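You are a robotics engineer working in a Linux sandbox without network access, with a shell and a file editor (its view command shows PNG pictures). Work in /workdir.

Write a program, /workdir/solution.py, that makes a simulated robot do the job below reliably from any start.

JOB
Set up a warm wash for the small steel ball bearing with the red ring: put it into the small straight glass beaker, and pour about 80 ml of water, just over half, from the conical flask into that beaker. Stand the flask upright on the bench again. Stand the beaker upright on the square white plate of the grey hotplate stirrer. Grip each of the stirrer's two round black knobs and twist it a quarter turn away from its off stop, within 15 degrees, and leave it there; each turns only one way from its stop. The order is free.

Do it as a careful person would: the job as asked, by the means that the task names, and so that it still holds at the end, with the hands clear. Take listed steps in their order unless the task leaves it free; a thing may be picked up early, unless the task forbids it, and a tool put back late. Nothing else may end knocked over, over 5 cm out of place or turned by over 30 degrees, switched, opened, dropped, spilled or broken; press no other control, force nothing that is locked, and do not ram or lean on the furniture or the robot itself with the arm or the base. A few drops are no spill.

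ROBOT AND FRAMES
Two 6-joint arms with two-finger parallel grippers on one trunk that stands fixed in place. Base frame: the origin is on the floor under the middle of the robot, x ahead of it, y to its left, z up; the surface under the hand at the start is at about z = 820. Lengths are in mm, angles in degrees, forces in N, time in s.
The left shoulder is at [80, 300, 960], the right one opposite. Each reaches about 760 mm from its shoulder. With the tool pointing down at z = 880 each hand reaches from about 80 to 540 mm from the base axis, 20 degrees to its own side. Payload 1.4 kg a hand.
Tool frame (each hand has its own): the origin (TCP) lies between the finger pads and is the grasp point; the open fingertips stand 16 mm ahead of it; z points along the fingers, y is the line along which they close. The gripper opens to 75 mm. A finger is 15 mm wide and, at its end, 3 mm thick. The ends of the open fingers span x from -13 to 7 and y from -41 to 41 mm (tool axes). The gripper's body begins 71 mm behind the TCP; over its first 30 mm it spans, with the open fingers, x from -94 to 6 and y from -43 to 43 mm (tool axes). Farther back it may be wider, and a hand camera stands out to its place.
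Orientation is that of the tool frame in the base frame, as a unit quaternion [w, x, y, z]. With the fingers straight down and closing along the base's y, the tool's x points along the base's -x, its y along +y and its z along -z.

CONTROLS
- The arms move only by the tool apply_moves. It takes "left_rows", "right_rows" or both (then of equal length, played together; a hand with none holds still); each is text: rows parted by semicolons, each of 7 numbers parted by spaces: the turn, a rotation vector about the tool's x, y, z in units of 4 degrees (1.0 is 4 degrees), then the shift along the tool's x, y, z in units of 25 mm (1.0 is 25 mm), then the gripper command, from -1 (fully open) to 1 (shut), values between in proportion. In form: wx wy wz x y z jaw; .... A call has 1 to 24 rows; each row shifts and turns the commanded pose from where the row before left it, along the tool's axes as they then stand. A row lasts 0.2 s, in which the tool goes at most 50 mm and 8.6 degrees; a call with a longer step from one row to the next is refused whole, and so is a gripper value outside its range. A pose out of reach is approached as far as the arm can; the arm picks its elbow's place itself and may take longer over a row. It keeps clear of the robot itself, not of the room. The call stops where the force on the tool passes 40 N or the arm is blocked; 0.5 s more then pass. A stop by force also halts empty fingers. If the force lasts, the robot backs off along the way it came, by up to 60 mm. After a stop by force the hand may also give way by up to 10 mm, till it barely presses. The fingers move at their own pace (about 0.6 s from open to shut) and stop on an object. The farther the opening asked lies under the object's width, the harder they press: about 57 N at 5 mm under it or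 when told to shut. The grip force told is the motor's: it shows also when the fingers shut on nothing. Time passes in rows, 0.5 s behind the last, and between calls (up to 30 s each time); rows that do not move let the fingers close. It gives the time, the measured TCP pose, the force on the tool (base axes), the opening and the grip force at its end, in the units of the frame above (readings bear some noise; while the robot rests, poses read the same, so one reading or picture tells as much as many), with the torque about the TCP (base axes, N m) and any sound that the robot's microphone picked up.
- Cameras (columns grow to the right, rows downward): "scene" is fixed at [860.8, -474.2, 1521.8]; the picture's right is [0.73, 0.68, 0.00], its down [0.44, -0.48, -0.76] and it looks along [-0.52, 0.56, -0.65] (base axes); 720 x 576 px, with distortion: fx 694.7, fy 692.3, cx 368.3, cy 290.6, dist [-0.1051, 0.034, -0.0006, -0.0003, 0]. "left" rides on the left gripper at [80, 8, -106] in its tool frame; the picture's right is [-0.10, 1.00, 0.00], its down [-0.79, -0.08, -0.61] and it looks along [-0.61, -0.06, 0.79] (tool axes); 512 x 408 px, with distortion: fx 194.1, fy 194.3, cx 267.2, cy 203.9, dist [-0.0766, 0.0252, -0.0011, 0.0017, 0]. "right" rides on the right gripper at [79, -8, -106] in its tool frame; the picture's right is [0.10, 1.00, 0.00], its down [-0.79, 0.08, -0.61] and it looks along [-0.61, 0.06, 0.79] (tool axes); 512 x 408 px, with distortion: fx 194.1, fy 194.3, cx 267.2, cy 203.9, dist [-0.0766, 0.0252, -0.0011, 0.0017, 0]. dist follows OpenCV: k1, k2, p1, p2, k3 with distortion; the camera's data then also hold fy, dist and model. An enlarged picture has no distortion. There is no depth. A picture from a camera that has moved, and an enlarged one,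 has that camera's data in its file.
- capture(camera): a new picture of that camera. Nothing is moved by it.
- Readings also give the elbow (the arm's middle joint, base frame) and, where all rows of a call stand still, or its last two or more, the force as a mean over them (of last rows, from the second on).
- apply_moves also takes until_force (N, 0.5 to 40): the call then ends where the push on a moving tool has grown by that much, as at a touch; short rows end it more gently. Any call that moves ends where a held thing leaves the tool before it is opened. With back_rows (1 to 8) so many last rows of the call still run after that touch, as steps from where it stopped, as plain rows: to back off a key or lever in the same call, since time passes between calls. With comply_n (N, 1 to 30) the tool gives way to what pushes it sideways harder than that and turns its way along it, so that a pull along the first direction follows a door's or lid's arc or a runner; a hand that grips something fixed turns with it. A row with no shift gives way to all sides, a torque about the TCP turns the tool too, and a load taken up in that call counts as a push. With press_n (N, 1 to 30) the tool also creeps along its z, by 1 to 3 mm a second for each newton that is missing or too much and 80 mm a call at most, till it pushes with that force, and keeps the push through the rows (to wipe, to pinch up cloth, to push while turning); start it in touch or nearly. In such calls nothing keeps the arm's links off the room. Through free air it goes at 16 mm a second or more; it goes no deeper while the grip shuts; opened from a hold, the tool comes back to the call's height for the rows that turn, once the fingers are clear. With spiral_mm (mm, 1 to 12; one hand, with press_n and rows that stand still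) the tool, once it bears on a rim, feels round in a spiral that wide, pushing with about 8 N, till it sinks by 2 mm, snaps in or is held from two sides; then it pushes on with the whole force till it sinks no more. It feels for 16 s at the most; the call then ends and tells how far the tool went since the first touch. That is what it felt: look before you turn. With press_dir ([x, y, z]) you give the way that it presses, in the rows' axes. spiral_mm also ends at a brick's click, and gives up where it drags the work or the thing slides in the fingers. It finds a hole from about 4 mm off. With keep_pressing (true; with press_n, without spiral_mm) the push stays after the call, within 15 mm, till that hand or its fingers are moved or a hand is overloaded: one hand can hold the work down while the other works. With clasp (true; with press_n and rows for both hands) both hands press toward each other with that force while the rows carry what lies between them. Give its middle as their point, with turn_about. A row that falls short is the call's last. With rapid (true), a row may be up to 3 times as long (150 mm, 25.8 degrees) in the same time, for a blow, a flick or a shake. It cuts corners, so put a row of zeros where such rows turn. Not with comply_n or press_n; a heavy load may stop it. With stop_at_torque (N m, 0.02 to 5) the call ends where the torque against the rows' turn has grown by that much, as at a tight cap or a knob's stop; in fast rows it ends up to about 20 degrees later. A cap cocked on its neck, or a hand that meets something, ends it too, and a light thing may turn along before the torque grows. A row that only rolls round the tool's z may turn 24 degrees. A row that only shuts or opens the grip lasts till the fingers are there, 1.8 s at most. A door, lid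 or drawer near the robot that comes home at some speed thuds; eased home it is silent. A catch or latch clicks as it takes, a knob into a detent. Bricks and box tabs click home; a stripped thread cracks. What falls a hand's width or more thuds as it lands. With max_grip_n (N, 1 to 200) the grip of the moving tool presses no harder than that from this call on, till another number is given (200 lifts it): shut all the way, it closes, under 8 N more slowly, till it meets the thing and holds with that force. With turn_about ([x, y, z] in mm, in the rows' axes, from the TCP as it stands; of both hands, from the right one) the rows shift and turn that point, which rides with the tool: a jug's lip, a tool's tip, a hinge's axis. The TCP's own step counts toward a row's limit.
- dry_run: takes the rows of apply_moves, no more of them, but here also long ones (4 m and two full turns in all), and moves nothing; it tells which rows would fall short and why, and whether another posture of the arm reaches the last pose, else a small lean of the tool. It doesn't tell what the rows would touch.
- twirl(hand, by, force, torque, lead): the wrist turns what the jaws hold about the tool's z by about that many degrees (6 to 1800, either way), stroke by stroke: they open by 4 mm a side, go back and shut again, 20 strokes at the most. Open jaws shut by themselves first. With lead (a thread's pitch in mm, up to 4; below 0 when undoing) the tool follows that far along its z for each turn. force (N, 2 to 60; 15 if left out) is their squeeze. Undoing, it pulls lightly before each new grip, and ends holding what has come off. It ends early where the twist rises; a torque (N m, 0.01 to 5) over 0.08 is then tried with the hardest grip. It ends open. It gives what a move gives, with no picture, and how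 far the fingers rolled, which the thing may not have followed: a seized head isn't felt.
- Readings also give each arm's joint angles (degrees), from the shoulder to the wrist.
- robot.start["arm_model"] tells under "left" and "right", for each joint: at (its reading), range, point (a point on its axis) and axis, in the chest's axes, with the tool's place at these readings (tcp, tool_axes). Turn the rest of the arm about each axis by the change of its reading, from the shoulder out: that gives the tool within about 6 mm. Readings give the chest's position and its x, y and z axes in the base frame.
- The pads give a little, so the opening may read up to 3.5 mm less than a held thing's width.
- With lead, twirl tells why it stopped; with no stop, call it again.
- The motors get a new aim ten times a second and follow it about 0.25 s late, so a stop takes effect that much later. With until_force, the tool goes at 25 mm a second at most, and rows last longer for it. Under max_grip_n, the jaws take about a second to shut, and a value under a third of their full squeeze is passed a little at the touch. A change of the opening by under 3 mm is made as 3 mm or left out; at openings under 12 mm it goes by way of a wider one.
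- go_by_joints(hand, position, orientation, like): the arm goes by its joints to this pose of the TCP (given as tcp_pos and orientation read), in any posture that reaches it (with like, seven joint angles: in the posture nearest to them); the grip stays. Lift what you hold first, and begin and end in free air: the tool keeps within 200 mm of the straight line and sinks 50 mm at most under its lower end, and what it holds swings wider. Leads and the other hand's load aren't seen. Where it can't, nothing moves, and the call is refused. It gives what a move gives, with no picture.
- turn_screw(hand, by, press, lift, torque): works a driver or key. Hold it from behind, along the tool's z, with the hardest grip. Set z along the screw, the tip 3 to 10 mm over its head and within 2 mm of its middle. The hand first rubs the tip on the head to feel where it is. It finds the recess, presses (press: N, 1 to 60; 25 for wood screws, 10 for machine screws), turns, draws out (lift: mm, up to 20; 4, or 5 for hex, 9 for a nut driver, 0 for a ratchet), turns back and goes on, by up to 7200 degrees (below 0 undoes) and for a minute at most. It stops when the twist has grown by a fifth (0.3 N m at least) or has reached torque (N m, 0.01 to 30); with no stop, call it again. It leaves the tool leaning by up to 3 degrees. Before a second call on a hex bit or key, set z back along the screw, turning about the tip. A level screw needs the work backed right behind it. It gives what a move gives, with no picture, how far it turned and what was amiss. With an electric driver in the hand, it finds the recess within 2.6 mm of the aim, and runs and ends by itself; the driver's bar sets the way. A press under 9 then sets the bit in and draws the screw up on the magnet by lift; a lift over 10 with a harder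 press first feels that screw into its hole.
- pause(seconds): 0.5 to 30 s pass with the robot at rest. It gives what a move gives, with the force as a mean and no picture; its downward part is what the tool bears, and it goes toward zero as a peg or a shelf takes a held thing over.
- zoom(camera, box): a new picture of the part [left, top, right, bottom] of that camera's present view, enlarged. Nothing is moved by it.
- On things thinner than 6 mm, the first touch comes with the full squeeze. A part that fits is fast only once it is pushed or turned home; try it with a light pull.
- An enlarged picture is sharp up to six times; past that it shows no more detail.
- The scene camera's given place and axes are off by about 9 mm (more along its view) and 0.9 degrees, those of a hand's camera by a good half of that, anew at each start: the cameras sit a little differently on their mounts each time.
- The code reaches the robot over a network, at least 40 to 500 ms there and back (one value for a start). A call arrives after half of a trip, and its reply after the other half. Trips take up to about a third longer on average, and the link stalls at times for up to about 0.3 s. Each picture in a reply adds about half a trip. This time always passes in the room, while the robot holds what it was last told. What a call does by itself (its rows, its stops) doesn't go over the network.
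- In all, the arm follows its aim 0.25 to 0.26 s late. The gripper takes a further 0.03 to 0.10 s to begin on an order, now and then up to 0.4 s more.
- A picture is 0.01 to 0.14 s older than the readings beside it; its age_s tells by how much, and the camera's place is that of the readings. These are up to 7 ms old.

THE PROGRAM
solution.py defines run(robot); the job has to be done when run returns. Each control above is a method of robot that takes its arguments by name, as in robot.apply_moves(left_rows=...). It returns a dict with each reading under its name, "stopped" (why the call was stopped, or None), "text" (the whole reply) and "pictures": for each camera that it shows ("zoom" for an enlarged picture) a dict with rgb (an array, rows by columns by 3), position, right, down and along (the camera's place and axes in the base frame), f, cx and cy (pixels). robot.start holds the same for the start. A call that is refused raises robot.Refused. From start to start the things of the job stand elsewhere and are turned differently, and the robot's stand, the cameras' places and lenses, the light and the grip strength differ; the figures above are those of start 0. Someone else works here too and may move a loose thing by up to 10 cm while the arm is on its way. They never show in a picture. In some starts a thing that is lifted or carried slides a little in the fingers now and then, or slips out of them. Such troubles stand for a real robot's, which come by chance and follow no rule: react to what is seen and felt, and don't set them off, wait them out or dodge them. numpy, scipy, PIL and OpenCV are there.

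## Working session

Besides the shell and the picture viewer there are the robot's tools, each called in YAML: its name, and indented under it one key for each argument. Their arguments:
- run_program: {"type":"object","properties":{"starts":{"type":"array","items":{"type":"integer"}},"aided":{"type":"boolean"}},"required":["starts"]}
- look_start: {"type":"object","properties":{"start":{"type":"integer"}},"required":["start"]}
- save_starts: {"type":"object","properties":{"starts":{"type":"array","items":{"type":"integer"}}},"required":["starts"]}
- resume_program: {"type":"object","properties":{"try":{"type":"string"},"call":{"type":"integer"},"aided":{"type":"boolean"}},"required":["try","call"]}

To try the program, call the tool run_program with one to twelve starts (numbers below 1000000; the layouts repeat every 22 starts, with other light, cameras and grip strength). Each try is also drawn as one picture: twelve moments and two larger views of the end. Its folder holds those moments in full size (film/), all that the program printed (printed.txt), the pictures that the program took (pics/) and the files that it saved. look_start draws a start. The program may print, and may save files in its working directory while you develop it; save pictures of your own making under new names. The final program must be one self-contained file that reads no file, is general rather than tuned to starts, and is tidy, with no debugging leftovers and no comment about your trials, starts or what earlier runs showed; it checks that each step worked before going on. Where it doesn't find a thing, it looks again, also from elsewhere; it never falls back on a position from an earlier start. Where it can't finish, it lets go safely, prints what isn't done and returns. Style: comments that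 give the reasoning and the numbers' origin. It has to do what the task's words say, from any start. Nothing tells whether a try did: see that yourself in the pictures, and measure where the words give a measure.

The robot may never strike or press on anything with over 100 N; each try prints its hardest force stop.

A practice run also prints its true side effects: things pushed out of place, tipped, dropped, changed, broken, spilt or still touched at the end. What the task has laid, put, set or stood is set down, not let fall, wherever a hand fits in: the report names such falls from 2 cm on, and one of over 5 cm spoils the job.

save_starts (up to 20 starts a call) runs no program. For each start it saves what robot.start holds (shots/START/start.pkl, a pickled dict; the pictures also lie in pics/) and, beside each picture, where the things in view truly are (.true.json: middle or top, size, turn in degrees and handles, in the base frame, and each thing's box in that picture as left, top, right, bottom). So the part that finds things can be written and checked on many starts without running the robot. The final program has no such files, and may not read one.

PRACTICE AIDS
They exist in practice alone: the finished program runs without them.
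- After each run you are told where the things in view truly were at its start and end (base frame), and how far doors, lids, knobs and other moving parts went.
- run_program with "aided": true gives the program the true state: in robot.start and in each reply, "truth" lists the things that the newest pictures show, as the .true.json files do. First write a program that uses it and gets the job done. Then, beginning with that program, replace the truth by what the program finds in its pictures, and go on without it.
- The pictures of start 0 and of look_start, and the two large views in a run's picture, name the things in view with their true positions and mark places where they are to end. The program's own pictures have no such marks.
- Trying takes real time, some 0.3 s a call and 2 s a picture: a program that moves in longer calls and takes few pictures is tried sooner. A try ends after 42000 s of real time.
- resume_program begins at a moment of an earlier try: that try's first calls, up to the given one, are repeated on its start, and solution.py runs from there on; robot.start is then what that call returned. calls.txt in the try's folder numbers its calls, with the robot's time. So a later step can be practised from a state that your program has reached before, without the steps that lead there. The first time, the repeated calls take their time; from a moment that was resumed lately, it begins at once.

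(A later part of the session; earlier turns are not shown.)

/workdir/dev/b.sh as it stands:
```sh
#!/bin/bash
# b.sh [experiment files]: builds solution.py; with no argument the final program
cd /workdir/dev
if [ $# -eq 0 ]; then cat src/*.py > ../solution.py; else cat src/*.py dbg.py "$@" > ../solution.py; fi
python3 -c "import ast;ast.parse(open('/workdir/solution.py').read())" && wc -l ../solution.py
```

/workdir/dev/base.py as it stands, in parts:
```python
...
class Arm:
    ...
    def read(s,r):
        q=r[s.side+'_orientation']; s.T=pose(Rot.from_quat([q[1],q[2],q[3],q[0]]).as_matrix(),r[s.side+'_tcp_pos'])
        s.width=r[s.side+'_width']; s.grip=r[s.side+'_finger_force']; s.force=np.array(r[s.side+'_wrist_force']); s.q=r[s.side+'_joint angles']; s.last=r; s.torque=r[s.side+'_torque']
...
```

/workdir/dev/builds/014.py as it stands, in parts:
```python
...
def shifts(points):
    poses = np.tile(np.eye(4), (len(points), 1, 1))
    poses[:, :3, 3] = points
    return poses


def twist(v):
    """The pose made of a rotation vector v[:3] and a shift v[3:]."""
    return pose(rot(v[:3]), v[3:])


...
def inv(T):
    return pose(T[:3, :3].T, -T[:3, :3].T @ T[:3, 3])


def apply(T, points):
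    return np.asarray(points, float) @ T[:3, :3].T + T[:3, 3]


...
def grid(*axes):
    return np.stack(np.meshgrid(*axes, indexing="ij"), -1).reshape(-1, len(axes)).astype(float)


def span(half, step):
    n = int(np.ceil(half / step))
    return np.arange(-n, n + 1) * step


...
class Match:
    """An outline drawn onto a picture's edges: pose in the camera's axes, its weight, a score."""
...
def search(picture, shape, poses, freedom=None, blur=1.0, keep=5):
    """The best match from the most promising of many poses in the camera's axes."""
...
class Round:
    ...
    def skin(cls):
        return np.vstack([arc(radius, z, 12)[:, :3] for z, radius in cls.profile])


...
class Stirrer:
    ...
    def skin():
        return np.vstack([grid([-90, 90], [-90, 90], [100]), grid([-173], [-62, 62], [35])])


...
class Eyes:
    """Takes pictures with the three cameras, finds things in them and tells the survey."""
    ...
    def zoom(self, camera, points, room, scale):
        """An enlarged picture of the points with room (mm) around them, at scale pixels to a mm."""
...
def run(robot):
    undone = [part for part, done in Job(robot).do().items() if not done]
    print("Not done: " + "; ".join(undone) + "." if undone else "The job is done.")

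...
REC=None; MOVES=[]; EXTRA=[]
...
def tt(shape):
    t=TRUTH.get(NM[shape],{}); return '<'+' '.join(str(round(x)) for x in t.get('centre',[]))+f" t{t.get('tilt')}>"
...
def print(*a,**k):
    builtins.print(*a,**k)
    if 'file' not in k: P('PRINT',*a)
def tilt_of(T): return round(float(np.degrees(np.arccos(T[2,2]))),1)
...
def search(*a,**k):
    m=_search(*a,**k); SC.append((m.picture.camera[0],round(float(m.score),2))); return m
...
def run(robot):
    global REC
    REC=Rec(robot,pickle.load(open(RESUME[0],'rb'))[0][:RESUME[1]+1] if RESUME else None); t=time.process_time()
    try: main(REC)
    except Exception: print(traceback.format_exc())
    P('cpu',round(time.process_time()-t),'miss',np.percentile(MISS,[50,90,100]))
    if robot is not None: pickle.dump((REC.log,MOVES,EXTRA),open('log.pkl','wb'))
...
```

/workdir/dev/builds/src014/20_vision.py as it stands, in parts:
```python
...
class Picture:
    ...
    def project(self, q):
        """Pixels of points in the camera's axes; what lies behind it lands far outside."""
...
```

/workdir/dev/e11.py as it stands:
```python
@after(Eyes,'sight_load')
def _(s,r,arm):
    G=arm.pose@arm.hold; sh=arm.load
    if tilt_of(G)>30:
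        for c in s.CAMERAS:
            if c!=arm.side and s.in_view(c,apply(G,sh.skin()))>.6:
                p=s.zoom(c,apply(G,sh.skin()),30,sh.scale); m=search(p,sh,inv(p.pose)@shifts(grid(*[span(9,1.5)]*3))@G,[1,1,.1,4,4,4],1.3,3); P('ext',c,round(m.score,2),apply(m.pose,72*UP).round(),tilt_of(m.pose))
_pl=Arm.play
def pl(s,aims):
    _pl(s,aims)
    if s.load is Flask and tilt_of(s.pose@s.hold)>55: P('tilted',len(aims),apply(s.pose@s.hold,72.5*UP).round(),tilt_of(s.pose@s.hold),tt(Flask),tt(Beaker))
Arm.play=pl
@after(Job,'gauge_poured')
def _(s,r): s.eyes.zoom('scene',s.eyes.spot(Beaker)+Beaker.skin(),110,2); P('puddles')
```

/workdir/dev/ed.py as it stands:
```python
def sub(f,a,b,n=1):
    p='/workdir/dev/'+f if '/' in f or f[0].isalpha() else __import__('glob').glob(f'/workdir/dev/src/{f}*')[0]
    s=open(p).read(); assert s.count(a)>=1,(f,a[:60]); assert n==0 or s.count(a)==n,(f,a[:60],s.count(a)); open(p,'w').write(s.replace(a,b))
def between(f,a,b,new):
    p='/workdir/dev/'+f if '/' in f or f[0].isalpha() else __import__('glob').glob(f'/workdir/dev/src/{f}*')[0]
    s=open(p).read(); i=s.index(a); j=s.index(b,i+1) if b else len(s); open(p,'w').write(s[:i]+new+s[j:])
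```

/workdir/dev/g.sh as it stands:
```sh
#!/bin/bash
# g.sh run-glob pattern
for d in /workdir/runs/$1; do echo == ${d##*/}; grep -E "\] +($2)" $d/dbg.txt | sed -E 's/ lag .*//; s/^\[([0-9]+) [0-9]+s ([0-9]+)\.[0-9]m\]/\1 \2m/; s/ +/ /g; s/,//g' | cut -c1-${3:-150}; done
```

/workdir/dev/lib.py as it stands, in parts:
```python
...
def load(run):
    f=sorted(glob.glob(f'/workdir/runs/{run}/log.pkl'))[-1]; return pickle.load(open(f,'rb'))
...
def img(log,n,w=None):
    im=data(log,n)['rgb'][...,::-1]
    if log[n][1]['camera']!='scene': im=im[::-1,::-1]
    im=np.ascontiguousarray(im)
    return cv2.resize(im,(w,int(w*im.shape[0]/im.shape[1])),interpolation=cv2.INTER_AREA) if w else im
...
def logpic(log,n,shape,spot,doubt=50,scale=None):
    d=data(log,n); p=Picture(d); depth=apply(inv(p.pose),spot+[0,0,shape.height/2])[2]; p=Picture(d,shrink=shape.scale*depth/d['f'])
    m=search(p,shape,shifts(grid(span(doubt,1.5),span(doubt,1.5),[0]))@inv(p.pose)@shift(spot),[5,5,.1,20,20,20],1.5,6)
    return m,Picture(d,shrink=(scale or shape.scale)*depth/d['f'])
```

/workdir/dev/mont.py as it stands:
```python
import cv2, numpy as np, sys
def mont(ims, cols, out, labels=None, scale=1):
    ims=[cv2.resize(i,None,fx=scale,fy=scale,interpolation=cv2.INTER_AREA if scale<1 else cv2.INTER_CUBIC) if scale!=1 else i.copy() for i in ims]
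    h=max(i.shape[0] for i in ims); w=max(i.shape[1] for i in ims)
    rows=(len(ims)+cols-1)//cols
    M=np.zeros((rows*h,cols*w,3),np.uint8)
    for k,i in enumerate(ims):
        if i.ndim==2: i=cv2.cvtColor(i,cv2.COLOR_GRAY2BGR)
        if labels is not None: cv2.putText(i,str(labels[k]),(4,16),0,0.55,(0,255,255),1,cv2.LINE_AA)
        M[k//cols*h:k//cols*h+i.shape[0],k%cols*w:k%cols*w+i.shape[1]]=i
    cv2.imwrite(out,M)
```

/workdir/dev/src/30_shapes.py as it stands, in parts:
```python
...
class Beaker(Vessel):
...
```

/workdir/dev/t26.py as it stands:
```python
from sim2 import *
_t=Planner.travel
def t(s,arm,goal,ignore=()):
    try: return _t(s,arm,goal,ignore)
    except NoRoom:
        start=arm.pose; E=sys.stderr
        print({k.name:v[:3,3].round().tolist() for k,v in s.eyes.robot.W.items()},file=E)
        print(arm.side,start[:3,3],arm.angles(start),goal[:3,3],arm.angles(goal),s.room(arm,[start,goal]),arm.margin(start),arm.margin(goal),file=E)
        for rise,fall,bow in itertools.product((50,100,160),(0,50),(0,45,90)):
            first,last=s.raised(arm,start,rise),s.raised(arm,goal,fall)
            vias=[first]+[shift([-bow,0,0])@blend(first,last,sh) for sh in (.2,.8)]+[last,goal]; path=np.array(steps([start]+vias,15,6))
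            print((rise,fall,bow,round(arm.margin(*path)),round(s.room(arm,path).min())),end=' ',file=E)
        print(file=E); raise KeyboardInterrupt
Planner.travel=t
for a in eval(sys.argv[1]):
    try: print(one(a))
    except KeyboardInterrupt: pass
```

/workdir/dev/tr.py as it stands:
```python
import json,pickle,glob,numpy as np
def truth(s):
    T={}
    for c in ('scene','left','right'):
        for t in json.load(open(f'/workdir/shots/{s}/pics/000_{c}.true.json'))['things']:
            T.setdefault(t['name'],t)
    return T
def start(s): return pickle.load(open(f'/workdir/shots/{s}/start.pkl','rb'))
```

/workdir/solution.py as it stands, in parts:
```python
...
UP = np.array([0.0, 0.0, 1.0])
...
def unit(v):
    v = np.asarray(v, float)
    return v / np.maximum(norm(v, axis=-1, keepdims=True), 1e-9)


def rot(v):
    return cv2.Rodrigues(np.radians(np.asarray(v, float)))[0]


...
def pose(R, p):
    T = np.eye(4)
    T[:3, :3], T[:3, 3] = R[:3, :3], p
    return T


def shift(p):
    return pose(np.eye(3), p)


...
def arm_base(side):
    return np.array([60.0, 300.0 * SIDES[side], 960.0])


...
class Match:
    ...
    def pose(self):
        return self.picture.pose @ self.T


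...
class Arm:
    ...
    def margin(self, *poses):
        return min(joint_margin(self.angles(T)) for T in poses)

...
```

```bash
cd /workdir/dev && python3 - <<'E'
from ed import *
between('65','        """The pose higher up;','            if arm.margin(higher)','''        """The pose higher up. Where that is out of reach, the wrist eases; with glass, the hand draws back."""
        outwards = unit((T[:3, 3] - arm_base(arm.side)) * [1, 1, 0])
        for ease in range(0, 45, 5) if height else [0]:
            if arm.load in (Beaker, Flask):
                higher = shift(height * UP - 2 * ease * outwards) @ T
            else:
                higher = pose(rot(ease * unit(np.cross(T[:3, 2], UP))) @ T[:3, :3], T[:3, 3] + height * UP)
''')
E
python3 t26.py '[(11,4),(13,4),(13,10),(15,16),(13,13),(13,16),(15,4),(4,1)]'; ./b.sh e11.py; cp ../solution.py builds/015.py
```

```text
11/4 t198 cpu6 m10 flas:r25 MOVE beak[94. -1.] flas:r16 [38,-70,26] bear:l52 beak:r21 kl kr  Trouble: there is no room to bring the flask over the beaker.
13/4 t207 cpu8 m8 flas:r25 MOVE beak[68. 14.] flas:r16 [31,-70,26] bear:l42 beak:r13 kl kr  Trouble: there is no room to bring the flask over the beaker.
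13/10 t164 cpu4 m11 flas:r25 MOVE beak[45. -3.] [31,-70,36] bear:l42 beak:r13 kl kr  
15/16 t204 cpu9 m10 flas:r16 MOVE beak[62. 75.] flas:l16 [41,70,26] bear:l42 beak:l13 kl kr  Trouble: there is no room to bring the flask over the beaker.
13/13 t225 cpu11 m11 flas:r25 MOVE beak[42. 44.] beak:l25 flas:r16 [43,-50,10] bear:r62 beak:r25 kl kr  Trouble: there is no room to bring the flask over the beaker. Trouble: no hand has room to take the flask and use it.
13/16 t225 cpu10 m11 flas:r25 MOVE beak[46. 82.] beak:l25 flas:r16 [43,-50,10] bear:r62 beak:r25 kl kr  Trouble: there is no room to bring the flask over the beaker. Trouble: no hand has room to take the flask and use it.
15/4 t203 cpu8 m9 flas:r16 MOVE beak[ 82. -45.] flas:l16 [-15,-70,26] bear:l42 beak:l13 kl kr  Trouble: there is no room to bring the flask over the beaker.
4/1 t221 cpu9 m6 flas:r16 MOVE beak[17. 80.] beak:l25 flas:r16 [28,-50,10] bear:l62 beak:l25 kl kl  Trouble: there is no room to bring the flask over the beaker. Trouble: no hand has room to take the flask and use it.
1721 ../solution.py
```

```bash
cd /workdir/dev && cat > t27.py <<'E'
exec(open('builds/014.py').read())
RESUME=('/workdir/runs/014_start3/log.pkl',61)
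old=Eyes.sight_load
def new(self,arm):
    if len(REC.log)<60: return old(self,arm)
    arm.hold=arm.hold@shift(-27*UP)
    shape, guess = arm.load, arm.pose @ arm.hold
    picture = self.zoom(arm.side, apply(guess, shape.skin()), 25, shape.scale)
    tool, slides = inv(picture.pose) @ arm.pose, arm.hold @ shifts(np.outer(np.arange(-42, 10, 1.5), UP))
    poses = np.concatenate([tool @ twist([0, swing, 0, 0, 0, out]) @ slides for swing, out in grid(span(21, 3), span(15, 1.5))])
    same = Match(picture, shape, tool @ arm.hold, [1, 1, 0.1, 2, 2, 2])
    slid = search(picture, shape, poses, [1, 1, 0.1, 2, 2, 2], 1.3, 4)
    builtins.print(same.score,slid.score,apply(slid.pose,72.5*UP),tilt_of(slid.pose),tt(Flask)); os._exit(0)
Eyes.sight_load=new
run(None)
E
python3 -u t27.py
```

```text
Trouble: the left arm was stopped (stopped in row 8 (left hand): the held thing left the tool; the commanded pose is now the measured one).
0.33330244396038644 0.5307223739827265 [ 452.4 -219.   905.3] 2.0 <439 -205 893 t1>
```

run_program:
  starts: [46,48,50,52,53,54,55,56,57,59,62,63]

```text
start 46: the program ran to its end; ended at 371 s after 260 calls; force stops 0; side effects: none; picture: runs/015_start46/film.png
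truly, at the start (base frame, mm): bearing middle [493.0, 54.0, 826.0], turned 82.0 degrees; water beaker middle [369.0, 182.0, 867.0], turned 150.0 degrees; conical flask middle [562.0, -294.0, 892.0], turned -67.0 degrees; wet bench top top [625.0, -100.0, 820.0], turned -90.0 degrees; plate top [711.0, -15.0, 920.0], turned -90.0 degrees; stirrer plate heat dial middle [554.0, 30.0, 870.0], turned to 270.0 degrees (shut 270.0, open 0.0); stirrer plate stir dial middle [554.0, -60.0, 870.0], turned to 0.0 degrees (shut 0.0, open 180.0); measuring jug middle [535.0, 430.0, 892.0], turned 180.0 degrees; ultrasonic bath timer knob middle [731.0, 316.0, 852.0], turned to 0.0 degrees (shut 0.0, open 270.0); ultrasonic bath power button middle [737.0, 255.0, 846.0], slid to -0.0 (shut 0.0, open 2.0); stirring rod middle [415.0, 680.0, 823.0], turned -90.0 degrees; stirrer plate middle [695.0, -15.0, 870.0], turned -90.0 degrees; blue wipe middle [548.0, 698.0, 821.0], its own corners [[646.0, 823.0, 821.0], [430.0, 798.0, 821.0], [454.0, 579.0, 821.0], [670.0, 605.0, 821.0]], 100% lying open; ultrasonic bath middle [827.0, 350.0, 910.0], turned -90.0 degrees; bath lid middle [827.0, 350.0, 1016.0], turned -90.0 degrees
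truly, at the end (base frame, mm): water beaker middle [709.0, -11.0, 967.0], turned 137.0 degrees; conical flask middle [549.0, -291.0, 892.0], turned -77.0 degrees; wet bench top top [625.0, -100.0, 820.0], turned -90.0 degrees; plate top [711.0, -15.0, 920.0], turned -90.0 degrees; stirrer plate heat dial middle [554.0, 30.0, 870.0], turned to 180.2 degrees (shut 270.0, open 0.0); stirrer plate stir dial middle [554.0, -60.0, 870.0], turned to 89.8 degrees (shut 0.0, open 180.0); measuring jug middle [535.0, 430.0, 892.0], turned 180.0 degrees; sponge middle [445.0, -650.0, 836.0]
truly, parts that move: stirrer plate heat dial turns from 270 (shut) to 0 (open) degrees: 270 at the start, 180.2 to 270 on the way, 180.2 at the end; stirrer plate stir dial turns from 0 (shut) to 180 (open) degrees: 0 at the start, 0 to 89.8 on the way, 89.8 at the end; ultrasonic bath timer knob turns from 0 (shut) to 270 (open) degrees: 0 at the start, 0 to 0 on the way, 0 at the end; ultrasonic bath power button slides from 0 (shut) to 2 (open) mm: -0 at the start, -0 to -0 on the way, -0 at the end
Trouble: the flask is slipping out of the hand.
The beaker holds 87 ml of water.
Trouble: the beaker has slipped out of the hand.
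The job is done.

start 48: the program ran to its end; ended at 241 s after 194 calls; force stops 0; side effects: none; picture: runs/015_start48/film.png
truly, at the start (base frame, mm): bearing middle [425.0, 132.0, 826.0], turned 153.0 degrees; water beaker middle [517.0, 208.0, 867.0], turned -23.0 degrees; conical flask middle [501.0, -329.0, 892.0], turned -107.0 degrees; plate top [711.0, 35.0, 920.0], turned -90.0 degrees; stirrer plate heat dial middle [554.0, 80.0, 870.0], turned to 270.0 degrees (shut 270.0, open 0.0); stirrer plate stir dial middle [554.0, -10.0, 870.0], turned to 0.0 degrees (shut 0.0, open 180.0); measuring jug middle [535.0, 480.0, 892.0], turned 180.0 degrees; sponge middle [445.0, -600.0, 836.0]; ultrasonic bath timer knob middle [731.0, 366.0, 852.0], turned to 0.0 degrees (shut 0.0, open 270.0); stirrer plate middle [695.0, 35.0, 870.0], turned -90.0 degrees; ultrasonic bath middle [827.0, 400.0, 910.0], turned -90.0 degrees
truly, at the end (base frame, mm): bearing middle [694.0, 38.0, 930.0], turned 175.0 degrees; water beaker middle [699.0, 34.0, 967.0], turned -37.0 degrees; conical flask middle [504.0, -330.0, 892.0], turned -105.0 degrees; wet bench top top [625.0, -50.0, 820.0], turned -90.0 degrees; plate top [711.0, 35.0, 920.0], turned -90.0 degrees; stirrer plate heat dial middle [554.0, 80.0, 870.0], turned to 180.2 degrees (shut 270.0, open 0.0); stirrer plate stir dial middle [554.0, -10.0, 870.0], turned to 90.1 degrees (shut 0.0, open 180.0); measuring jug middle [535.0, 480.0, 892.0], turned 180.0 degrees; sponge middle [445.0, -600.0, 836.0]
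truly, parts that move: stirrer plate heat dial turns from 270 (shut) to 0 (open) degrees: 270 at the start, 180.2 to 270 on the way, 180.2 at the end; stirrer plate stir dial turns from 0 (shut) to 180 (open) degrees: 0 at the start, 0 to 90.1 on the way, 90.1 at the end; ultrasonic bath timer knob turns from 0 (shut) to 270 (open) degrees: 0 at the start, 0 to 0 on the way, 0 at the end; ultrasonic bath power button slides from 0 (shut) to 2 (open) mm: -0 at the start, -0 to -0 on the way, -0 at the end
The beaker holds 81 ml of water.
The job is done.

start 50: the program ran to its end; ended at 277 s after 199 calls; force stops 0; side effects: none; picture: runs/015_start50/film.png
truly, at the start (base frame, mm): bearing middle [493.0, 264.0, 826.0], turned -102.0 degrees; water beaker middle [401.0, 267.0, 867.0], turned 174.0 degrees; conical flask middle [463.0, -181.0, 892.0], turned -111.0 degrees; wet bench top top [675.0, 100.0, 820.0], turned -90.0 degrees; plate top [761.0, 185.0, 920.0], turned -90.0 degrees; stirrer plate heat dial middle [604.0, 230.0, 870.0], turned to 270.0 degrees (shut 270.0, open 0.0); stirrer plate stir dial middle [604.0, 140.0, 870.0], turned to 0.0 degrees (shut 0.0, open 180.0); sponge middle [495.0, -450.0, 836.0]; wet bench top drawer middle [516.0, -600.0, 672.0], slid to 0.0 (shut 0.0, open 360.0); measuring jug middle [585.0, 630.0, 892.0], turned 180.0 degrees
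truly, at the end (base frame, mm): water beaker middle [759.0, 181.0, 967.0], turned -159.0 degrees; conical flask middle [455.0, -182.0, 892.0], turned -116.0 degrees; wet bench top top [675.0, 100.0, 820.0], turned -90.0 degrees; plate top [761.0, 185.0, 920.0], turned -90.0 degrees; stirrer plate heat dial middle [604.0, 230.0, 870.0], turned to 179.7 degrees (shut 270.0, open 0.0); stirrer plate stir dial middle [604.0, 140.0, 870.0], turned to 90.1 degrees (shut 0.0, open 180.0); sponge middle [495.0, -450.0, 836.0]; sample vial S1 middle [475.0, -640.0, 854.0], turned -94.0 degrees
truly, parts that move: stirrer plate heat dial turns from 270 (shut) to 0 (open) degrees: 270 at the start, 179.7 to 270 on the way, 179.7 at the end; stirrer plate stir dial turns from 0 (shut) to 180 (open) degrees: 0 at the start, 0 to 90.1 on the way, 90.1 at the end; wet bench top drawer slides from 0 (shut) to 360 (open) mm: 0 at the start, 0 to 0 on the way, 0 at the end; ultrasonic bath timer knob turns from 0 (shut) to 270 (open) degrees: 0 at the start, 0 to 0 on the way, 0 at the end
The beaker holds 76 ml of water.
The job is done.

start 52: the program ran to its end; ended at 310 s after 191 calls; force stops 0; side effects: none; picture: runs/015_start52/film.png
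truly, at the start (base frame, mm): bearing middle [437.0, 36.0, 826.0], turned -93.0 degrees; water beaker middle [435.0, 140.0, 867.0], turned -50.0 degrees; conical flask middle [470.0, -372.0, 892.0], turned -177.0 degrees; plate top [711.0, -65.0, 920.0], turned -90.0 degrees; stirrer plate heat dial middle [554.0, -20.0, 870.0], turned to 270.0 degrees (shut 270.0, open 0.0); stirrer plate stir dial middle [554.0, -110.0, 870.0], turned to 0.0 degrees (shut 0.0, open 180.0); measuring jug middle [535.0, 380.0, 892.0], turned 180.0 degrees; stirring rod middle [415.0, 630.0, 823.0], turned -90.0 degrees; ultrasonic bath timer knob middle [731.0, 266.0, 852.0], turned to 0.0 degrees (shut 0.0, open 270.0); ultrasonic bath power button middle [737.0, 205.0, 846.0], slid to -0.0 (shut 0.0, open 2.0); blue wipe middle [548.0, 648.0, 821.0], its own corners [[646.0, 773.0, 821.0], [430.0, 748.0, 821.0], [454.0, 529.0, 821.0], [670.0, 555.0, 821.0]], 100% lying open; sponge middle [445.0, -700.0, 836.0]; ultrasonic bath middle [827.0, 300.0, 910.0], turned -90.0 degrees; bath lid middle [827.0, 300.0, 1016.0], turned -90.0 degrees
truly, at the end (base frame, mm): bearing middle [703.0, -56.0, 930.0], turned -127.0 degrees; water beaker middle [709.0, -62.0, 967.0], turned -79.0 degrees; conical flask middle [472.0, -372.0, 892.0], turned -179.0 degrees; wet bench top top [625.0, -150.0, 820.0], turned -90.0 degrees; plate top [711.0, -65.0, 920.0], turned -90.0 degrees; stirrer plate heat dial middle [554.0, -20.0, 870.0], turned to 180.0 degrees (shut 270.0, open 0.0); stirrer plate stir dial middle [554.0, -110.0, 870.0], turned to 90.3 degrees (shut 0.0, open 180.0); measuring jug middle [535.0, 380.0, 892.0], turned 180.0 degrees; stirring rod middle [415.0, 630.0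, 823.0], turned -90.0 degrees
truly, parts that move: stirrer plate heat dial turns from 270 (shut) to 0 (open) degrees: 270 at the start, 180 to 270 on the way, 180 at the end; stirrer plate stir dial turns from 0 (shut) to 180 (open) degrees: 0 at the start, 0 to 90.3 on the way, 90.3 at the end; ultrasonic bath timer knob turns from 0 (shut) to 270 (open) degrees: 0 at the start, 0 to 0 on the way, 0 at the end; ultrasonic bath power button slides from 0 (shut) to 2 (open) mm: -0 at the start, -0 to -0 on the way, -0 at the end
The beaker holds 74 ml of water.
The job is done.

start 53: the program ran to its end; ended at 285 s after 194 calls; force stops 0; side effects: none; picture: runs/015_start53/film.png
truly, at the start (base frame, mm): bearing middle [442.0, 85.0, 826.0], turned -41.0 degrees; water beaker middle [482.0, 172.0, 867.0], turned 75.0 degrees; conical flask middle [473.0, -217.0, 892.0], turned -99.0 degrees; wet bench top top [625.0, -100.0, 820.0], turned -90.0 degrees; plate top [711.0, -15.0, 920.0], turned -90.0 degrees; stirrer plate heat dial middle [554.0, 30.0, 870.0], turned to 270.0 degrees (shut 270.0, open 0.0); stirrer plate stir dial middle [554.0, -60.0, 870.0], turned to 0.0 degrees (shut 0.0, open 180.0); measuring jug middle [535.0, 430.0, 892.0], turned 180.0 degrees; ultrasonic bath timer knob middle [731.0, 316.0, 852.0], turned to 0.0 degrees (shut 0.0, open 270.0); stirring rod middle [415.0, 680.0, 823.0], turned -90.0 degrees; stirrer plate middle [695.0, -15.0, 870.0], turned -90.0 degrees; blue wipe middle [548.0, 698.0, 821.0], its own corners [[646.0, 823.0, 821.0], [430.0, 798.0, 821.0], [454.0, 579.0, 821.0], [670.0, 605.0, 821.0]], 100% lying open; ultrasonic bath middle [827.0, 350.0, 910.0], turned -90.0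 degrees; bath lid middle [827.0, 350.0, 1016.0], turned -90.0 degrees
truly, at the end (base frame, mm): bearing middle [693.0, -21.0, 930.0], turned -48.0 degrees; water beaker middle [695.0, -20.0, 967.0], turned 64.0 degrees; conical flask middle [476.0, -273.0, 892.0], turned -104.0 degrees; wet bench top top [625.0, -100.0, 820.0], turned -90.0 degrees; plate top [711.0, -15.0, 920.0], turned -90.0 degrees; stirrer plate heat dial middle [554.0, 30.0, 870.0], turned to 180.0 degrees (shut 270.0, open 0.0); stirrer plate stir dial middle [554.0, -60.0, 870.0], turned to 90.0 degrees (shut 0.0, open 180.0); measuring jug middle [535.0, 430.0, 892.0], turned 180.0 degrees; sponge middle [445.0, -650.0, 836.0]
truly, parts that move: stirrer plate heat dial turns from 270 (shut) to 0 (open) degrees: 270 at the start, 180 to 270 on the way, 180 at the end; stirrer plate stir dial turns from 0 (shut) to 180 (open) degrees: 0 at the start, 0 to 90 on the way, 90 at the end; ultrasonic bath timer knob turns from 0 (shut) to 270 (open) degrees: 0 at the start, 0 to 0 on the way, 0 at the end; ultrasonic bath power button slides from 0 (shut) to 2 (open) mm: -0 at the start, -0 to -0 on the way, -0 at the end
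The beaker holds 83 ml of water.
The job is done.

start 54: the program ran to its end; ended at 276 s after 188 calls; force stops 0; side effects: none; picture: runs/015_start54/film.png
truly, at the start (base frame, mm): bearing middle [455.0, -8.0, 826.0], turned -160.0 degrees; water beaker middle [445.0, 178.0, 867.0], turned -146.0 degrees; conical flask middle [533.0, -105.0, 892.0], turned -2.0 degrees; wet bench top top [675.0, -100.0, 820.0], turned -90.0 degrees; plate top [761.0, -15.0, 920.0], turned -90.0 degrees; stirrer plate heat dial middle [604.0, 30.0, 870.0], turned to 270.0 degrees (shut 270.0, open 0.0); stirrer plate stir dial middle [604.0, -60.0, 870.0], turned to 0.0 degrees (shut 0.0, open 180.0); measuring jug middle [585.0, 430.0, 892.0], turned 180.0 degrees; sponge middle [495.0, -650.0, 836.0]; ultrasonic bath timer knob middle [781.0, 316.0, 852.0], turned to 0.0 degrees (shut 0.0, open 270.0); stirring rod middle [465.0, 680.0, 823.0], turned -90.0 degrees; ultrasonic bath power button middle [787.0, 255.0, 846.0], slid to -0.0 (shut 0.0, open 2.0); blue wipe middle [598.0, 698.0, 821.0], its own corners [[696.0, 823.0, 821.0], [480.0, 798.0, 821.0], [504.0, 579.0, 821.0], [720.0, 605.0, 821.0]], 100% lying open
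truly, at the end (base frame, mm): bearing middle [734.0, -16.0, 930.0], turned -168.0 degrees; water beaker middle [734.0, -23.0, 967.0], turned -175.0 degrees; conical flask middle [536.0, -263.0, 892.0], turned -17.0 degrees; wet bench top top [675.0, -100.0, 820.0], turned -90.0 degrees; plate top [761.0, -15.0, 920.0], turned -90.0 degrees; stirrer plate heat dial middle [604.0, 30.0, 870.0], turned to 179.9 degrees (shut 270.0, open 0.0); stirrer plate stir dial middle [604.0, -60.0, 870.0], turned to 90.4 degrees (shut 0.0, open 180.0); measuring jug middle [585.0, 430.0, 892.0], turned 180.0 degrees
truly, parts that move: stirrer plate heat dial turns from 270 (shut) to 0 (open) degrees: 270 at the start, 179.8 to 270 on the way, 179.9 at the end; stirrer plate stir dial turns from 0 (shut) to 180 (open) degrees: 0 at the start, 0 to 90.4 on the way, 90.4 at the end; ultrasonic bath timer knob turns from 0 (shut) to 270 (open) degrees: 0 at the start, 0 to 0 on the way, 0 at the end; ultrasonic bath power button slides from 0 (shut) to 2 (open) mm: -0 at the start, -0 to -0 on the way, -0 at the end
The beaker holds 80 ml of water.
The job is done.

start 55: the program ran to its end; ended at 568 s after 643 calls; force stops 0; side effects: none; picture: runs/015_start55/film.png
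truly, at the start (base frame, mm): bearing middle [457.0, -101.0, 826.0], turned -56.0 degrees; water beaker middle [533.0, 139.0, 867.0], turned -40.0 degrees; conical flask middle [439.0, -356.0, 892.0], turned 130.0 degrees; plate top [711.0, -65.0, 920.0], turned -90.0 degrees; stirrer plate heat dial middle [554.0, -20.0, 870.0], turned to 270.0 degrees (shut 270.0, open 0.0); stirrer plate stir dial middle [554.0, -110.0, 870.0], turned to 0.0 degrees (shut 0.0, open 180.0); measuring jug middle [535.0, 380.0, 892.0], turned 180.0 degrees; ultrasonic bath timer knob middle [731.0, 266.0, 852.0], turned to 0.0 degrees (shut 0.0, open 270.0); stirring rod middle [415.0, 630.0, 823.0], turned -90.0 degrees; ultrasonic bath power button middle [737.0, 205.0, 846.0], slid to -0.0 (shut 0.0, open 2.0); blue wipe middle [548.0, 648.0, 821.0], its own corners [[646.0, 773.0, 821.0], [430.0, 748.0, 821.0], [454.0, 529.0, 821.0], [670.0, 555.0, 821.0]], 100% lying open; sponge middle [445.0, -700.0, 836.0]; ultrasonic bath middle [827.0, 300.0, 910.0], turned -90.0 degrees; bath lid middle [827.0, 300.0, 1016.0], turned -90.0 degrees
truly, at the end (base frame, mm): water beaker middle [710.0, -66.0, 967.0], turned -74.0 degrees; conical flask middle [439.0, -356.0, 892.0], turned 128.0 degrees; wet bench top top [625.0, -150.0, 820.0], turned -90.0 degrees; plate top [711.0, -65.0, 920.0], turned -90.0 degrees; stirrer plate heat dial middle [554.0, -20.0, 870.0], turned to 180.4 degrees (shut 270.0, open 0.0); stirrer plate stir dial middle [554.0, -110.0, 870.0], turned to 89.8 degrees (shut 0.0, open 180.0); measuring jug middle [535.0, 380.0, 892.0], turned 180.0 degrees
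truly, parts that move: stirrer plate heat dial turns from 270 (shut) to 0 (open) degrees: 270 at the start, 180.4 to 270 on the way, 180.4 at the end; stirrer plate stir dial turns from 0 (shut) to 180 (open) degrees: 0 at the start, 0 to 89.8 on the way, 89.8 at the end; ultrasonic bath timer knob turns from 0 (shut) to 270 (open) degrees: 0 at the start, 0 to 0 on the way, 0 at the end; ultrasonic bath power button slides from 0 (shut) to 2 (open) mm: -0 at the start, -0 to -0 on the way, -0 at the end
The beaker holds 75 ml of water.
Trouble: the bearing is not to be seen in the beaker.
Trouble: the bearing is not to be seen.
Trouble: the bearing is not to be seen.
Trouble: the bearing is not to be seen.
The job is done.

start 56: the program ran to its end; ended at 1073 s after 1331 calls; force stops 0; side effects: none; picture: runs/015_start56/film.png
truly, at the start (base frame, mm): bearing middle [402.0, 31.0, 826.0], turned -25.0 degrees; water beaker middle [406.0, 155.0, 867.0], turned 101.0 degrees; conical flask middle [584.0, -218.0, 892.0], turned -105.0 degrees; plate top [761.0, -15.0, 920.0], turned -90.0 degrees; stirrer plate heat dial middle [604.0, 30.0, 870.0], turned to 270.0 degrees (shut 270.0, open 0.0); stirrer plate stir dial middle [604.0, -60.0, 870.0], turned to 0.0 degrees (shut 0.0, open 180.0); measuring jug middle [585.0, 430.0, 892.0], turned 180.0 degrees; sponge middle [495.0, -650.0, 836.0]; ultrasonic bath timer knob middle [781.0, 316.0, 852.0], turned to 0.0 degrees (shut 0.0, open 270.0); stirring rod middle [465.0, 680.0, 823.0], turned -90.0 degrees
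truly, at the end (base frame, mm): water beaker middle [737.0, -25.0, 967.0], turned 77.0 degrees; conical flask middle [515.0, -268.0, 892.0], turned -106.0 degrees; wet bench top top [675.0, -100.0, 820.0], turned -90.0 degrees; plate top [761.0, -15.0, 920.0], turned -90.0 degrees; stirrer plate heat dial middle [604.0, 30.0, 870.0], turned to 179.9 degrees (shut 270.0, open 0.0); stirrer plate stir dial middle [604.0, -60.0, 870.0], turned to 90.3 degrees (shut 0.0, open 180.0); measuring jug middle [585.0, 430.0, 892.0], turned 180.0 degrees
truly, parts that move: stirrer plate heat dial turns from 270 (shut) to 0 (open) degrees: 270 at the start, 179.9 to 270 on the way, 179.9 at the end; stirrer plate stir dial turns from 0 (shut) to 180 (open) degrees: 0 at the start, 0 to 90.3 on the way, 90.3 at the end; ultrasonic bath timer knob turns from 0 (shut) to 270 (open) degrees: 0 at the start, 0 to 0 on the way, 0 at the end; ultrasonic bath power button slides from 0 (shut) to 2 (open) mm: -0 at the start, -0 to -0 on the way, -0 at the end
Trouble: the flask has slipped out of the hand.
The beaker holds 73 ml of water.
Trouble: the bearing is not to be seen in the beaker.
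Trouble: the bearing is not to be seen.
Trouble: the bearing is not to be seen.
Trouble: the bearing is not to be seen.
Trouble: the bearing is not to be seen.
Trouble: the bearing is not to be seen.
Trouble: the bearing is not to be seen.
Trouble: the bearing is not to be seen.
Not done: the bearing in the beaker.

start 57: the program ran to its end; ended at 280 s after 198 calls; force stops 0; side effects: none; picture: runs/015_start57/film.png
truly, at the start (base frame, mm): bearing middle [468.0, -98.0, 826.0], turned 159.0 degrees; water beaker middle [599.0, 56.0, 867.0], turned -127.0 degrees; conical flask middle [553.0, -414.0, 892.0], turned -27.0 degrees; plate top [711.0, -115.0, 920.0], turned -90.0 degrees; stirrer plate heat dial middle [554.0, -70.0, 870.0], turned to 270.0 degrees (shut 270.0, open 0.0); stirrer plate stir dial middle [554.0, -160.0, 870.0], turned to 0.0 degrees (shut 0.0, open 180.0); measuring jug middle [535.0, 330.0, 892.0], turned 180.0 degrees; stirring rod middle [415.0, 580.0, 823.0], turned -90.0 degrees; stirrer plate middle [695.0, -115.0, 870.0], turned -90.0 degrees; blue wipe middle [548.0, 598.0, 821.0], its own corners [[646.0, 723.0, 821.0], [430.0, 698.0, 821.0], [454.0, 479.0, 821.0], [670.0, 505.0, 821.0]], 100% lying open; wet bench isolator middle [307.0, 670.0, 725.0], turned to 90.0 degrees (shut 0.0, open 90.0)
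truly, at the end (base frame, mm): bearing middle [716.0, -106.0, 930.0], turned -153.0 degrees; water beaker middle [720.0, -105.0, 967.0], turned -98.0 degrees; conical flask middle [555.0, -413.0, 892.0], turned -27.0 degrees; plate top [711.0, -115.0, 920.0], turned -90.0 degrees; stirrer plate heat dial middle [554.0, -70.0, 870.0], turned to 180.0 degrees (shut 270.0, open 0.0); stirrer plate stir dial middle [554.0, -160.0, 870.0], turned to 90.3 degrees (shut 0.0, open 180.0); measuring jug middle [535.0, 330.0, 892.0], turned 180.0 degrees; stirring rod middle [415.0, 580.0, 823.0], turned -90.0 degrees; blue wipe middle [548.0, 598.0, 821.0], its own corners [[646.0, 723.0, 821.0], [430.0, 698.0, 821.0], [454.0, 479.0, 821.0], [670.0, 505.0, 821.0]], 100% lying open
truly, parts that move: stirrer plate heat dial turns from 270 (shut) to 0 (open) degrees: 270 at the start, 180 to 270 on the way, 180 at the end; stirrer plate stir dial turns from 0 (shut) to 180 (open) degrees: 0 at the start, 0 to 90.3 on the way, 90.3 at the end; wet bench isolator turns from 0 (shut) to 90 (open) degrees: 90 at the start, 90 to 90 on the way, 90 at the end; ultrasonic bath power button slides from 0 (shut) to 2 (open) mm: -0 at the start, -0 to -0 on the way, -0 at the end; ultrasonic bath timer knob turns from 0 (shut) to 270 (open) degrees: 0 at the start, 0 to 0 on the way, 0 at the end
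The beaker holds 82 ml of water.
The job is done.

start 59: the program ran to its end; ended at 327 s after 196 calls; force stops 0; side effects: none; picture: runs/015_start59/film.png
truly, at the start (base frame, mm): bearing middle [548.0, -16.0, 826.0], turned -102.0 degrees; water beaker middle [585.0, 187.0, 867.0], turned 108.0 degrees; conical flask middle [604.0, -190.0, 892.0], turned 126.0 degrees; plate top [761.0, -15.0, 920.0], turned -90.0 degrees; stirrer plate heat dial middle [604.0, 30.0, 870.0], turned to 270.0 degrees (shut 270.0, open 0.0); stirrer plate stir dial middle [604.0, -60.0, 870.0], turned to 0.0 degrees (shut 0.0, open 180.0); measuring jug middle [585.0, 430.0, 892.0], turned 180.0 degrees; sponge middle [495.0, -650.0, 836.0]; ultrasonic bath timer knob middle [781.0, 316.0, 852.0], turned to 0.0 degrees (shut 0.0, open 270.0); stirring rod middle [465.0, 680.0, 823.0], turned -90.0 degrees; ultrasonic bath power button middle [787.0, 255.0, 846.0], slid to -0.0 (shut 0.0, open 2.0); blue wipe middle [598.0, 698.0, 821.0], its own corners [[696.0, 823.0, 821.0], [480.0, 798.0, 821.0], [504.0, 579.0, 821.0], [720.0, 605.0, 821.0]], 100% lying open
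truly, at the end (base frame, mm): bearing middle [736.0, -27.0, 930.0], turned -124.0 degrees; water beaker middle [728.0, -25.0, 967.0], turned 87.0 degrees; conical flask middle [540.0, -269.0, 892.0], turned 94.0 degrees; wet bench top top [675.0, -100.0, 820.0], turned -90.0 degrees; plate top [761.0, -15.0, 920.0], turned -90.0 degrees; stirrer plate heat dial middle [604.0, 30.0, 870.0], turned to 180.0 degrees (shut 270.0, open 0.0); stirrer plate stir dial middle [604.0, -60.0, 870.0], turned to 90.0 degrees (shut 0.0, open 180.0); measuring jug middle [585.0, 430.0, 892.0], turned 180.0 degrees
truly, parts that move: stirrer plate heat dial turns from 270 (shut) to 0 (open) degrees: 270 at the start, 180 to 270 on the way, 180 at the end; stirrer plate stir dial turns from 0 (shut) to 180 (open) degrees: 0 at the start, 0 to 90 on the way, 90 at the end; ultrasonic bath timer knob turns from 0 (shut) to 270 (open) degrees: 0 at the start, 0 to 0 on the way, 0 at the end; ultrasonic bath power button slides from 0 (shut) to 2 (open) mm: -0 at the start, -0 to -0 on the way, -0 at the end
The beaker holds 84 ml of water.
The job is done.

start 62: the program ran to its end; ended at 385 s after 239 calls; force stops 0; side effects: none; picture: runs/015_start62/film.png
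truly, at the start (base frame, mm): bearing middle [411.0, 55.0, 826.0], turned 125.0 degrees; water beaker middle [401.0, 194.0, 867.0], turned 172.0 degrees; conical flask middle [516.0, -239.0, 892.0], turned 64.0 degrees; plate top [761.0, -15.0, 920.0], turned -90.0 degrees; stirrer plate heat dial middle [604.0, 30.0, 870.0], turned to 270.0 degrees (shut 270.0, open 0.0); stirrer plate stir dial middle [604.0, -60.0, 870.0], turned to 0.0 degrees (shut 0.0, open 180.0); measuring jug middle [585.0, 430.0, 892.0], turned 180.0 degrees; sponge middle [495.0, -650.0, 836.0]; ultrasonic bath timer knob middle [781.0, 316.0, 852.0], turned to 0.0 degrees (shut 0.0, open 270.0); stirring rod middle [465.0, 680.0, 823.0], turned -90.0 degrees
truly, at the end (base frame, mm): bearing middle [739.0, -16.0, 930.0], turned 110.0 degrees; water beaker middle [737.0, -20.0, 967.0], turned 137.0 degrees; conical flask middle [514.0, -259.0, 892.0], turned 46.0 degrees; wet bench top top [675.0, -100.0, 820.0], turned -90.0 degrees; plate top [761.0, -15.0, 920.0], turned -90.0 degrees; stirrer plate heat dial middle [604.0, 30.0, 870.0], turned to 180.3 degrees (shut 270.0, open 0.0); stirrer plate stir dial middle [604.0, -60.0, 870.0], turned to 90.3 degrees (shut 0.0, open 180.0); measuring jug middle [585.0, 430.0, 892.0], turned 180.0 degrees
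truly, parts that move: stirrer plate heat dial turns from 270 (shut) to 0 (open) degrees: 270 at the start, 180.3 to 270 on the way, 180.3 at the end; stirrer plate stir dial turns from 0 (shut) to 180 (open) degrees: 0 at the start, 0 to 90.4 on the way, 90.3 at the end; ultrasonic bath timer knob turns from 0 (shut) to 270 (open) degrees: 0 at the start, 0 to 0 on the way, 0 at the end; ultrasonic bath power button slides from 0 (shut) to 2 (open) mm: -0 at the start, -0 to -0 on the way, -0 at the end
Trouble: the flask is slipping out of the hand.
The beaker holds 83 ml of water.
The job is done.

start 63: the program ran to its end; ended at 272 s after 197 calls; force stops 0; side effects: none; picture: runs/015_start63/film.png
truly, at the start (base frame, mm): bearing middle [492.0, 61.0, 826.0], turned 152.0 degrees; water beaker middle [445.0, 258.0, 867.0], turned 176.0 degrees; conical flask middle [481.0, -208.0, 892.0], turned 102.0 degrees; plate top [711.0, -65.0, 920.0], turned -90.0 degrees; stirrer plate heat dial middle [554.0, -20.0, 870.0], turned to 270.0 degrees (shut 270.0, open 0.0); stirrer plate stir dial middle [554.0, -110.0, 870.0], turned to 0.0 degrees (shut 0.0, open 180.0); measuring jug middle [535.0, 380.0, 892.0], turned 180.0 degrees; stirring rod middle [415.0, 630.0, 823.0], turned -90.0 degrees; stirrer plate middle [695.0, -65.0, 870.0], turned -90.0 degrees; sponge middle [445.0, -700.0, 836.0]; ultrasonic bath timer knob middle [731.0, 266.0, 852.0], turned to 0.0 degrees (shut 0.0, open 270.0); blue wipe middle [548.0, 648.0, 821.0], its own corners [[646.0, 773.0, 821.0], [430.0, 748.0, 821.0], [454.0, 529.0, 821.0], [670.0, 555.0, 821.0]], 100% lying open
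truly, at the end (base frame, mm): bearing middle [710.0, -60.0, 930.0], turned 169.0 degrees; water beaker middle [710.0, -62.0, 967.0], turned 140.0 degrees; conical flask middle [477.0, -310.0, 892.0], turned 96.0 degrees; wet bench top top [625.0, -150.0, 820.0], turned -90.0 degrees; plate top [711.0, -65.0, 920.0], turned -90.0 degrees; stirrer plate heat dial middle [554.0, -20.0, 870.0], turned to 180.2 degrees (shut 270.0, open 0.0); stirrer plate stir dial middle [554.0, -110.0, 870.0], turned to 90.2 degrees (shut 0.0, open 180.0); measuring jug middle [535.0, 380.0, 892.0], turned 180.0 degrees; stirring rod middle [415.0, 630.0, 823.0], turned -90.0 degrees
truly, parts that move: stirrer plate heat dial turns from 270 (shut) to 0 (open) degrees: 270 at the start, 180.2 to 270 on the way, 180.2 at the end; stirrer plate stir dial turns from 0 (shut) to 180 (open) degrees: 0 at the start, 0 to 90.2 on the way, 90.2 at the end; ultrasonic bath timer knob turns from 0 (shut) to 270 (open) degrees: 0 at the start, 0 to 0 on the way, 0 at the end; ultrasonic bath power button slides from 0 (shut) to 2 (open) mm: -0 at the start, -0 to -0 on the way, -0 at the end
The beaker holds 89 ml of water.
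The job is done.
```

```bash
cd /workdir/dev; ./g.sh '015_start5[56]' 'red|let go' 100 | tr '\n' ';'; grep -n -m3 'red False' ../runs/015_start5[56]/dbg.txt
```

```text
== 015_start55;77 13m let go flask < tNone> ;94 14m red False;118 16m let go bearing < tNone> < tNone>;125 17m red False;127 17m red False;130 17m red False;135 18m red False;271 24m red False;405 29m red False;566 35m let go beaker < tNone> ;573 36m red True;599 38m let go beaker < tNone> ;== 015_start56;113 19m let go flask < tNone> ;130 19m red False;153 21m let go bearing < tNone> < tNone>;160 22m red False;162 22m red False;165 22m red False;170 22m red False;318 28m red False;459 33m red False;645 40m let go beaker < tNone> ;652 40m red False;794 45m red False;944 52m red False;1086 58m red False;1268 66m let go beaker < tNone> ;../runs/015_start55/dbg.txt:65:[94 115s 14.5m] red False
../runs/015_start55/dbg.txt:85:[125 152s 17.1m] red False
../runs/015_start55/dbg.txt:86:[127 156s 17.2m] red False
../runs/015_start56/dbg.txt:89:[130 154s 19.8m] red False
../runs/015_start56/dbg.txt:109:[160 193s 22.0m] red False
../runs/015_start56/dbg.txt:110:[162 196s 22.1m] red False
```

```bash
cd /workdir/dev && cat > t28.py <<'E'
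from lib import *
ims=[];lab=[]
for run,ns in (('015_start55',(122,123,124,125,573)),('015_start56',(157,158,159,160,652))):
    log=load(run)[0]
    for n in ns: ims.append(img(log,n,300)); lab.append(f"{n} {log[n][1]['camera']}")
mont(ims,5,'out/a.png',lab)
E
python3 t28.py
```

```text
(no output)
```

View /workdir/dev/out/a.png

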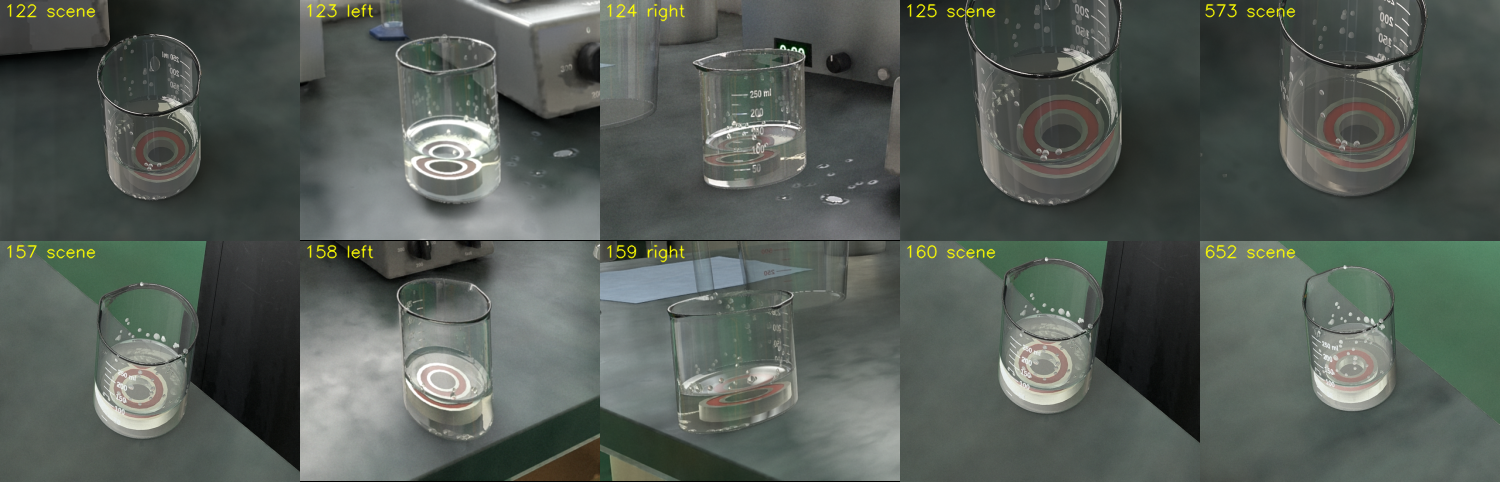

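```bash
cd /workdir/dev && cat > t29.py <<'E'
from lib import *
from multiprocessing import Pool
def one(d):
    log=pickle.load(open(d+'/log.pkl','rb'))[0]; L=open(d+'/dbg.txt').read().split('\n'); out=[]
    for i in [i for i,l in enumerate(L) if '] red ' in l][:2]:
        l=[x for x in L[:i] if ' sight beaker' in x][-1]; n=int(l[1:].split()[0]); k=l.count("('"); spot=np.array(re.findall(r'beaker \[(.*?)\]',l)[0].split(),float); row=[]
        for c in range(n-k+1,n+1):
            m,p=logpic(log,c,Beaker,spot); pts=Beaker.skin()*[1,1,.4]
            inside=cv2.fillConvexPoly(0*p.free,cv2.convexHull(p.project(apply(m.T,pts)).astype(np.int32)),1)>0
            row.append((log[c][1]['camera'][0],cv2.GaussianBlur(p.rgb.astype(np.float32),(0,0),1)[inside],m.T[2,3]/p.f[0]))
        out.append(row)
    return d[-11:],out
if __name__=='__main__':
    with Pool(2) as p: R=p.map(one,sorted(glob.glob('/workdir/runs/01[45]_*')))
    pickle.dump(R,open('out/red.pkl','wb'))
E
python3 t29.py; cat > t30.py <<'E'
import pickle,numpy as np
for d,out in pickle.load(open('out/red.pkl','rb')):
    s=d
    for row in out:
        s+='  |'
        for c,px,mm in row:
            r,g,b=(px-np.median(px,0)).T; v=np.sort(r-g-.4*np.maximum(g-b,0))[::-1]
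            s+=f' {c}{v[int(.02*len(v))]:5.1f}'
    print(s)
E
python3 t30.py
```

```text
/014_start0  | s  5.5 l  4.9 r  3.9  | s 39.3 l 28.0 r 30.3
/014_start1  | s  3.2 l  3.6 r  8.2  | s 42.2 l 39.3 r 45.7
014_start14  | s  2.4 l  3.6 r  5.0  | s 36.2 l 37.0 r 28.2
014_start16  | s  4.3 l  4.0 r  7.9  | s 43.8 l 31.3 r 18.6
014_start17  | s  3.1 l  3.0 r  3.4  | s 22.7 l 19.4 r 21.1
/014_start3  | s  6.6 l  2.9 r  4.8  | s 24.3 l 20.2 r 16.7
/014_start5  | s  4.8 l  2.8 r  3.1  | s 46.1 l 25.6 r 24.3
/014_start7  | s  5.9 l  3.2 r  8.6  | s 49.8 l 28.1 r 41.3
015_start46  | s  6.4 l  5.4 r  6.4  | s 48.8 l 54.8 r 33.9
015_start48  | s  4.2 l  2.7 r  8.3  | s 34.6 l 38.3 r 29.9
015_start50  | s  7.4 l  4.2 r  4.9  | s 49.1 l 43.9 r 14.4
015_start52  | s  3.4 l  6.6 r  8.3  | s 42.4 l 41.4 r 41.7
015_start53  | s  5.4 l  3.1 r  9.1  | s 42.9 l 37.7 r 30.3
015_start54  | s  7.9 l  4.8 r  5.4  | s 49.2 l 46.5 r 36.4
015_start55  | s  4.7 l  5.4 r  7.1  | s 26.7 l 16.3 r 17.6
015_start56  | s  2.9 l  3.3 r  6.1  | s 25.6 l 29.2 r 30.2
015_start57  | s  3.1 l  4.0 r  2.7  | s 33.7 l 28.5 r 25.7
015_start59  | s  8.1 l  3.6 r  4.9  | s 48.4 l 48.4 r 26.7
015_start62  | s  5.6 l  3.4 r  7.8  | s 48.2 l 28.0 r 31.9
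015_start63  | s  5.7 l  4.1 r  4.7  | s 39.7 l 24.3 r 26.4
```

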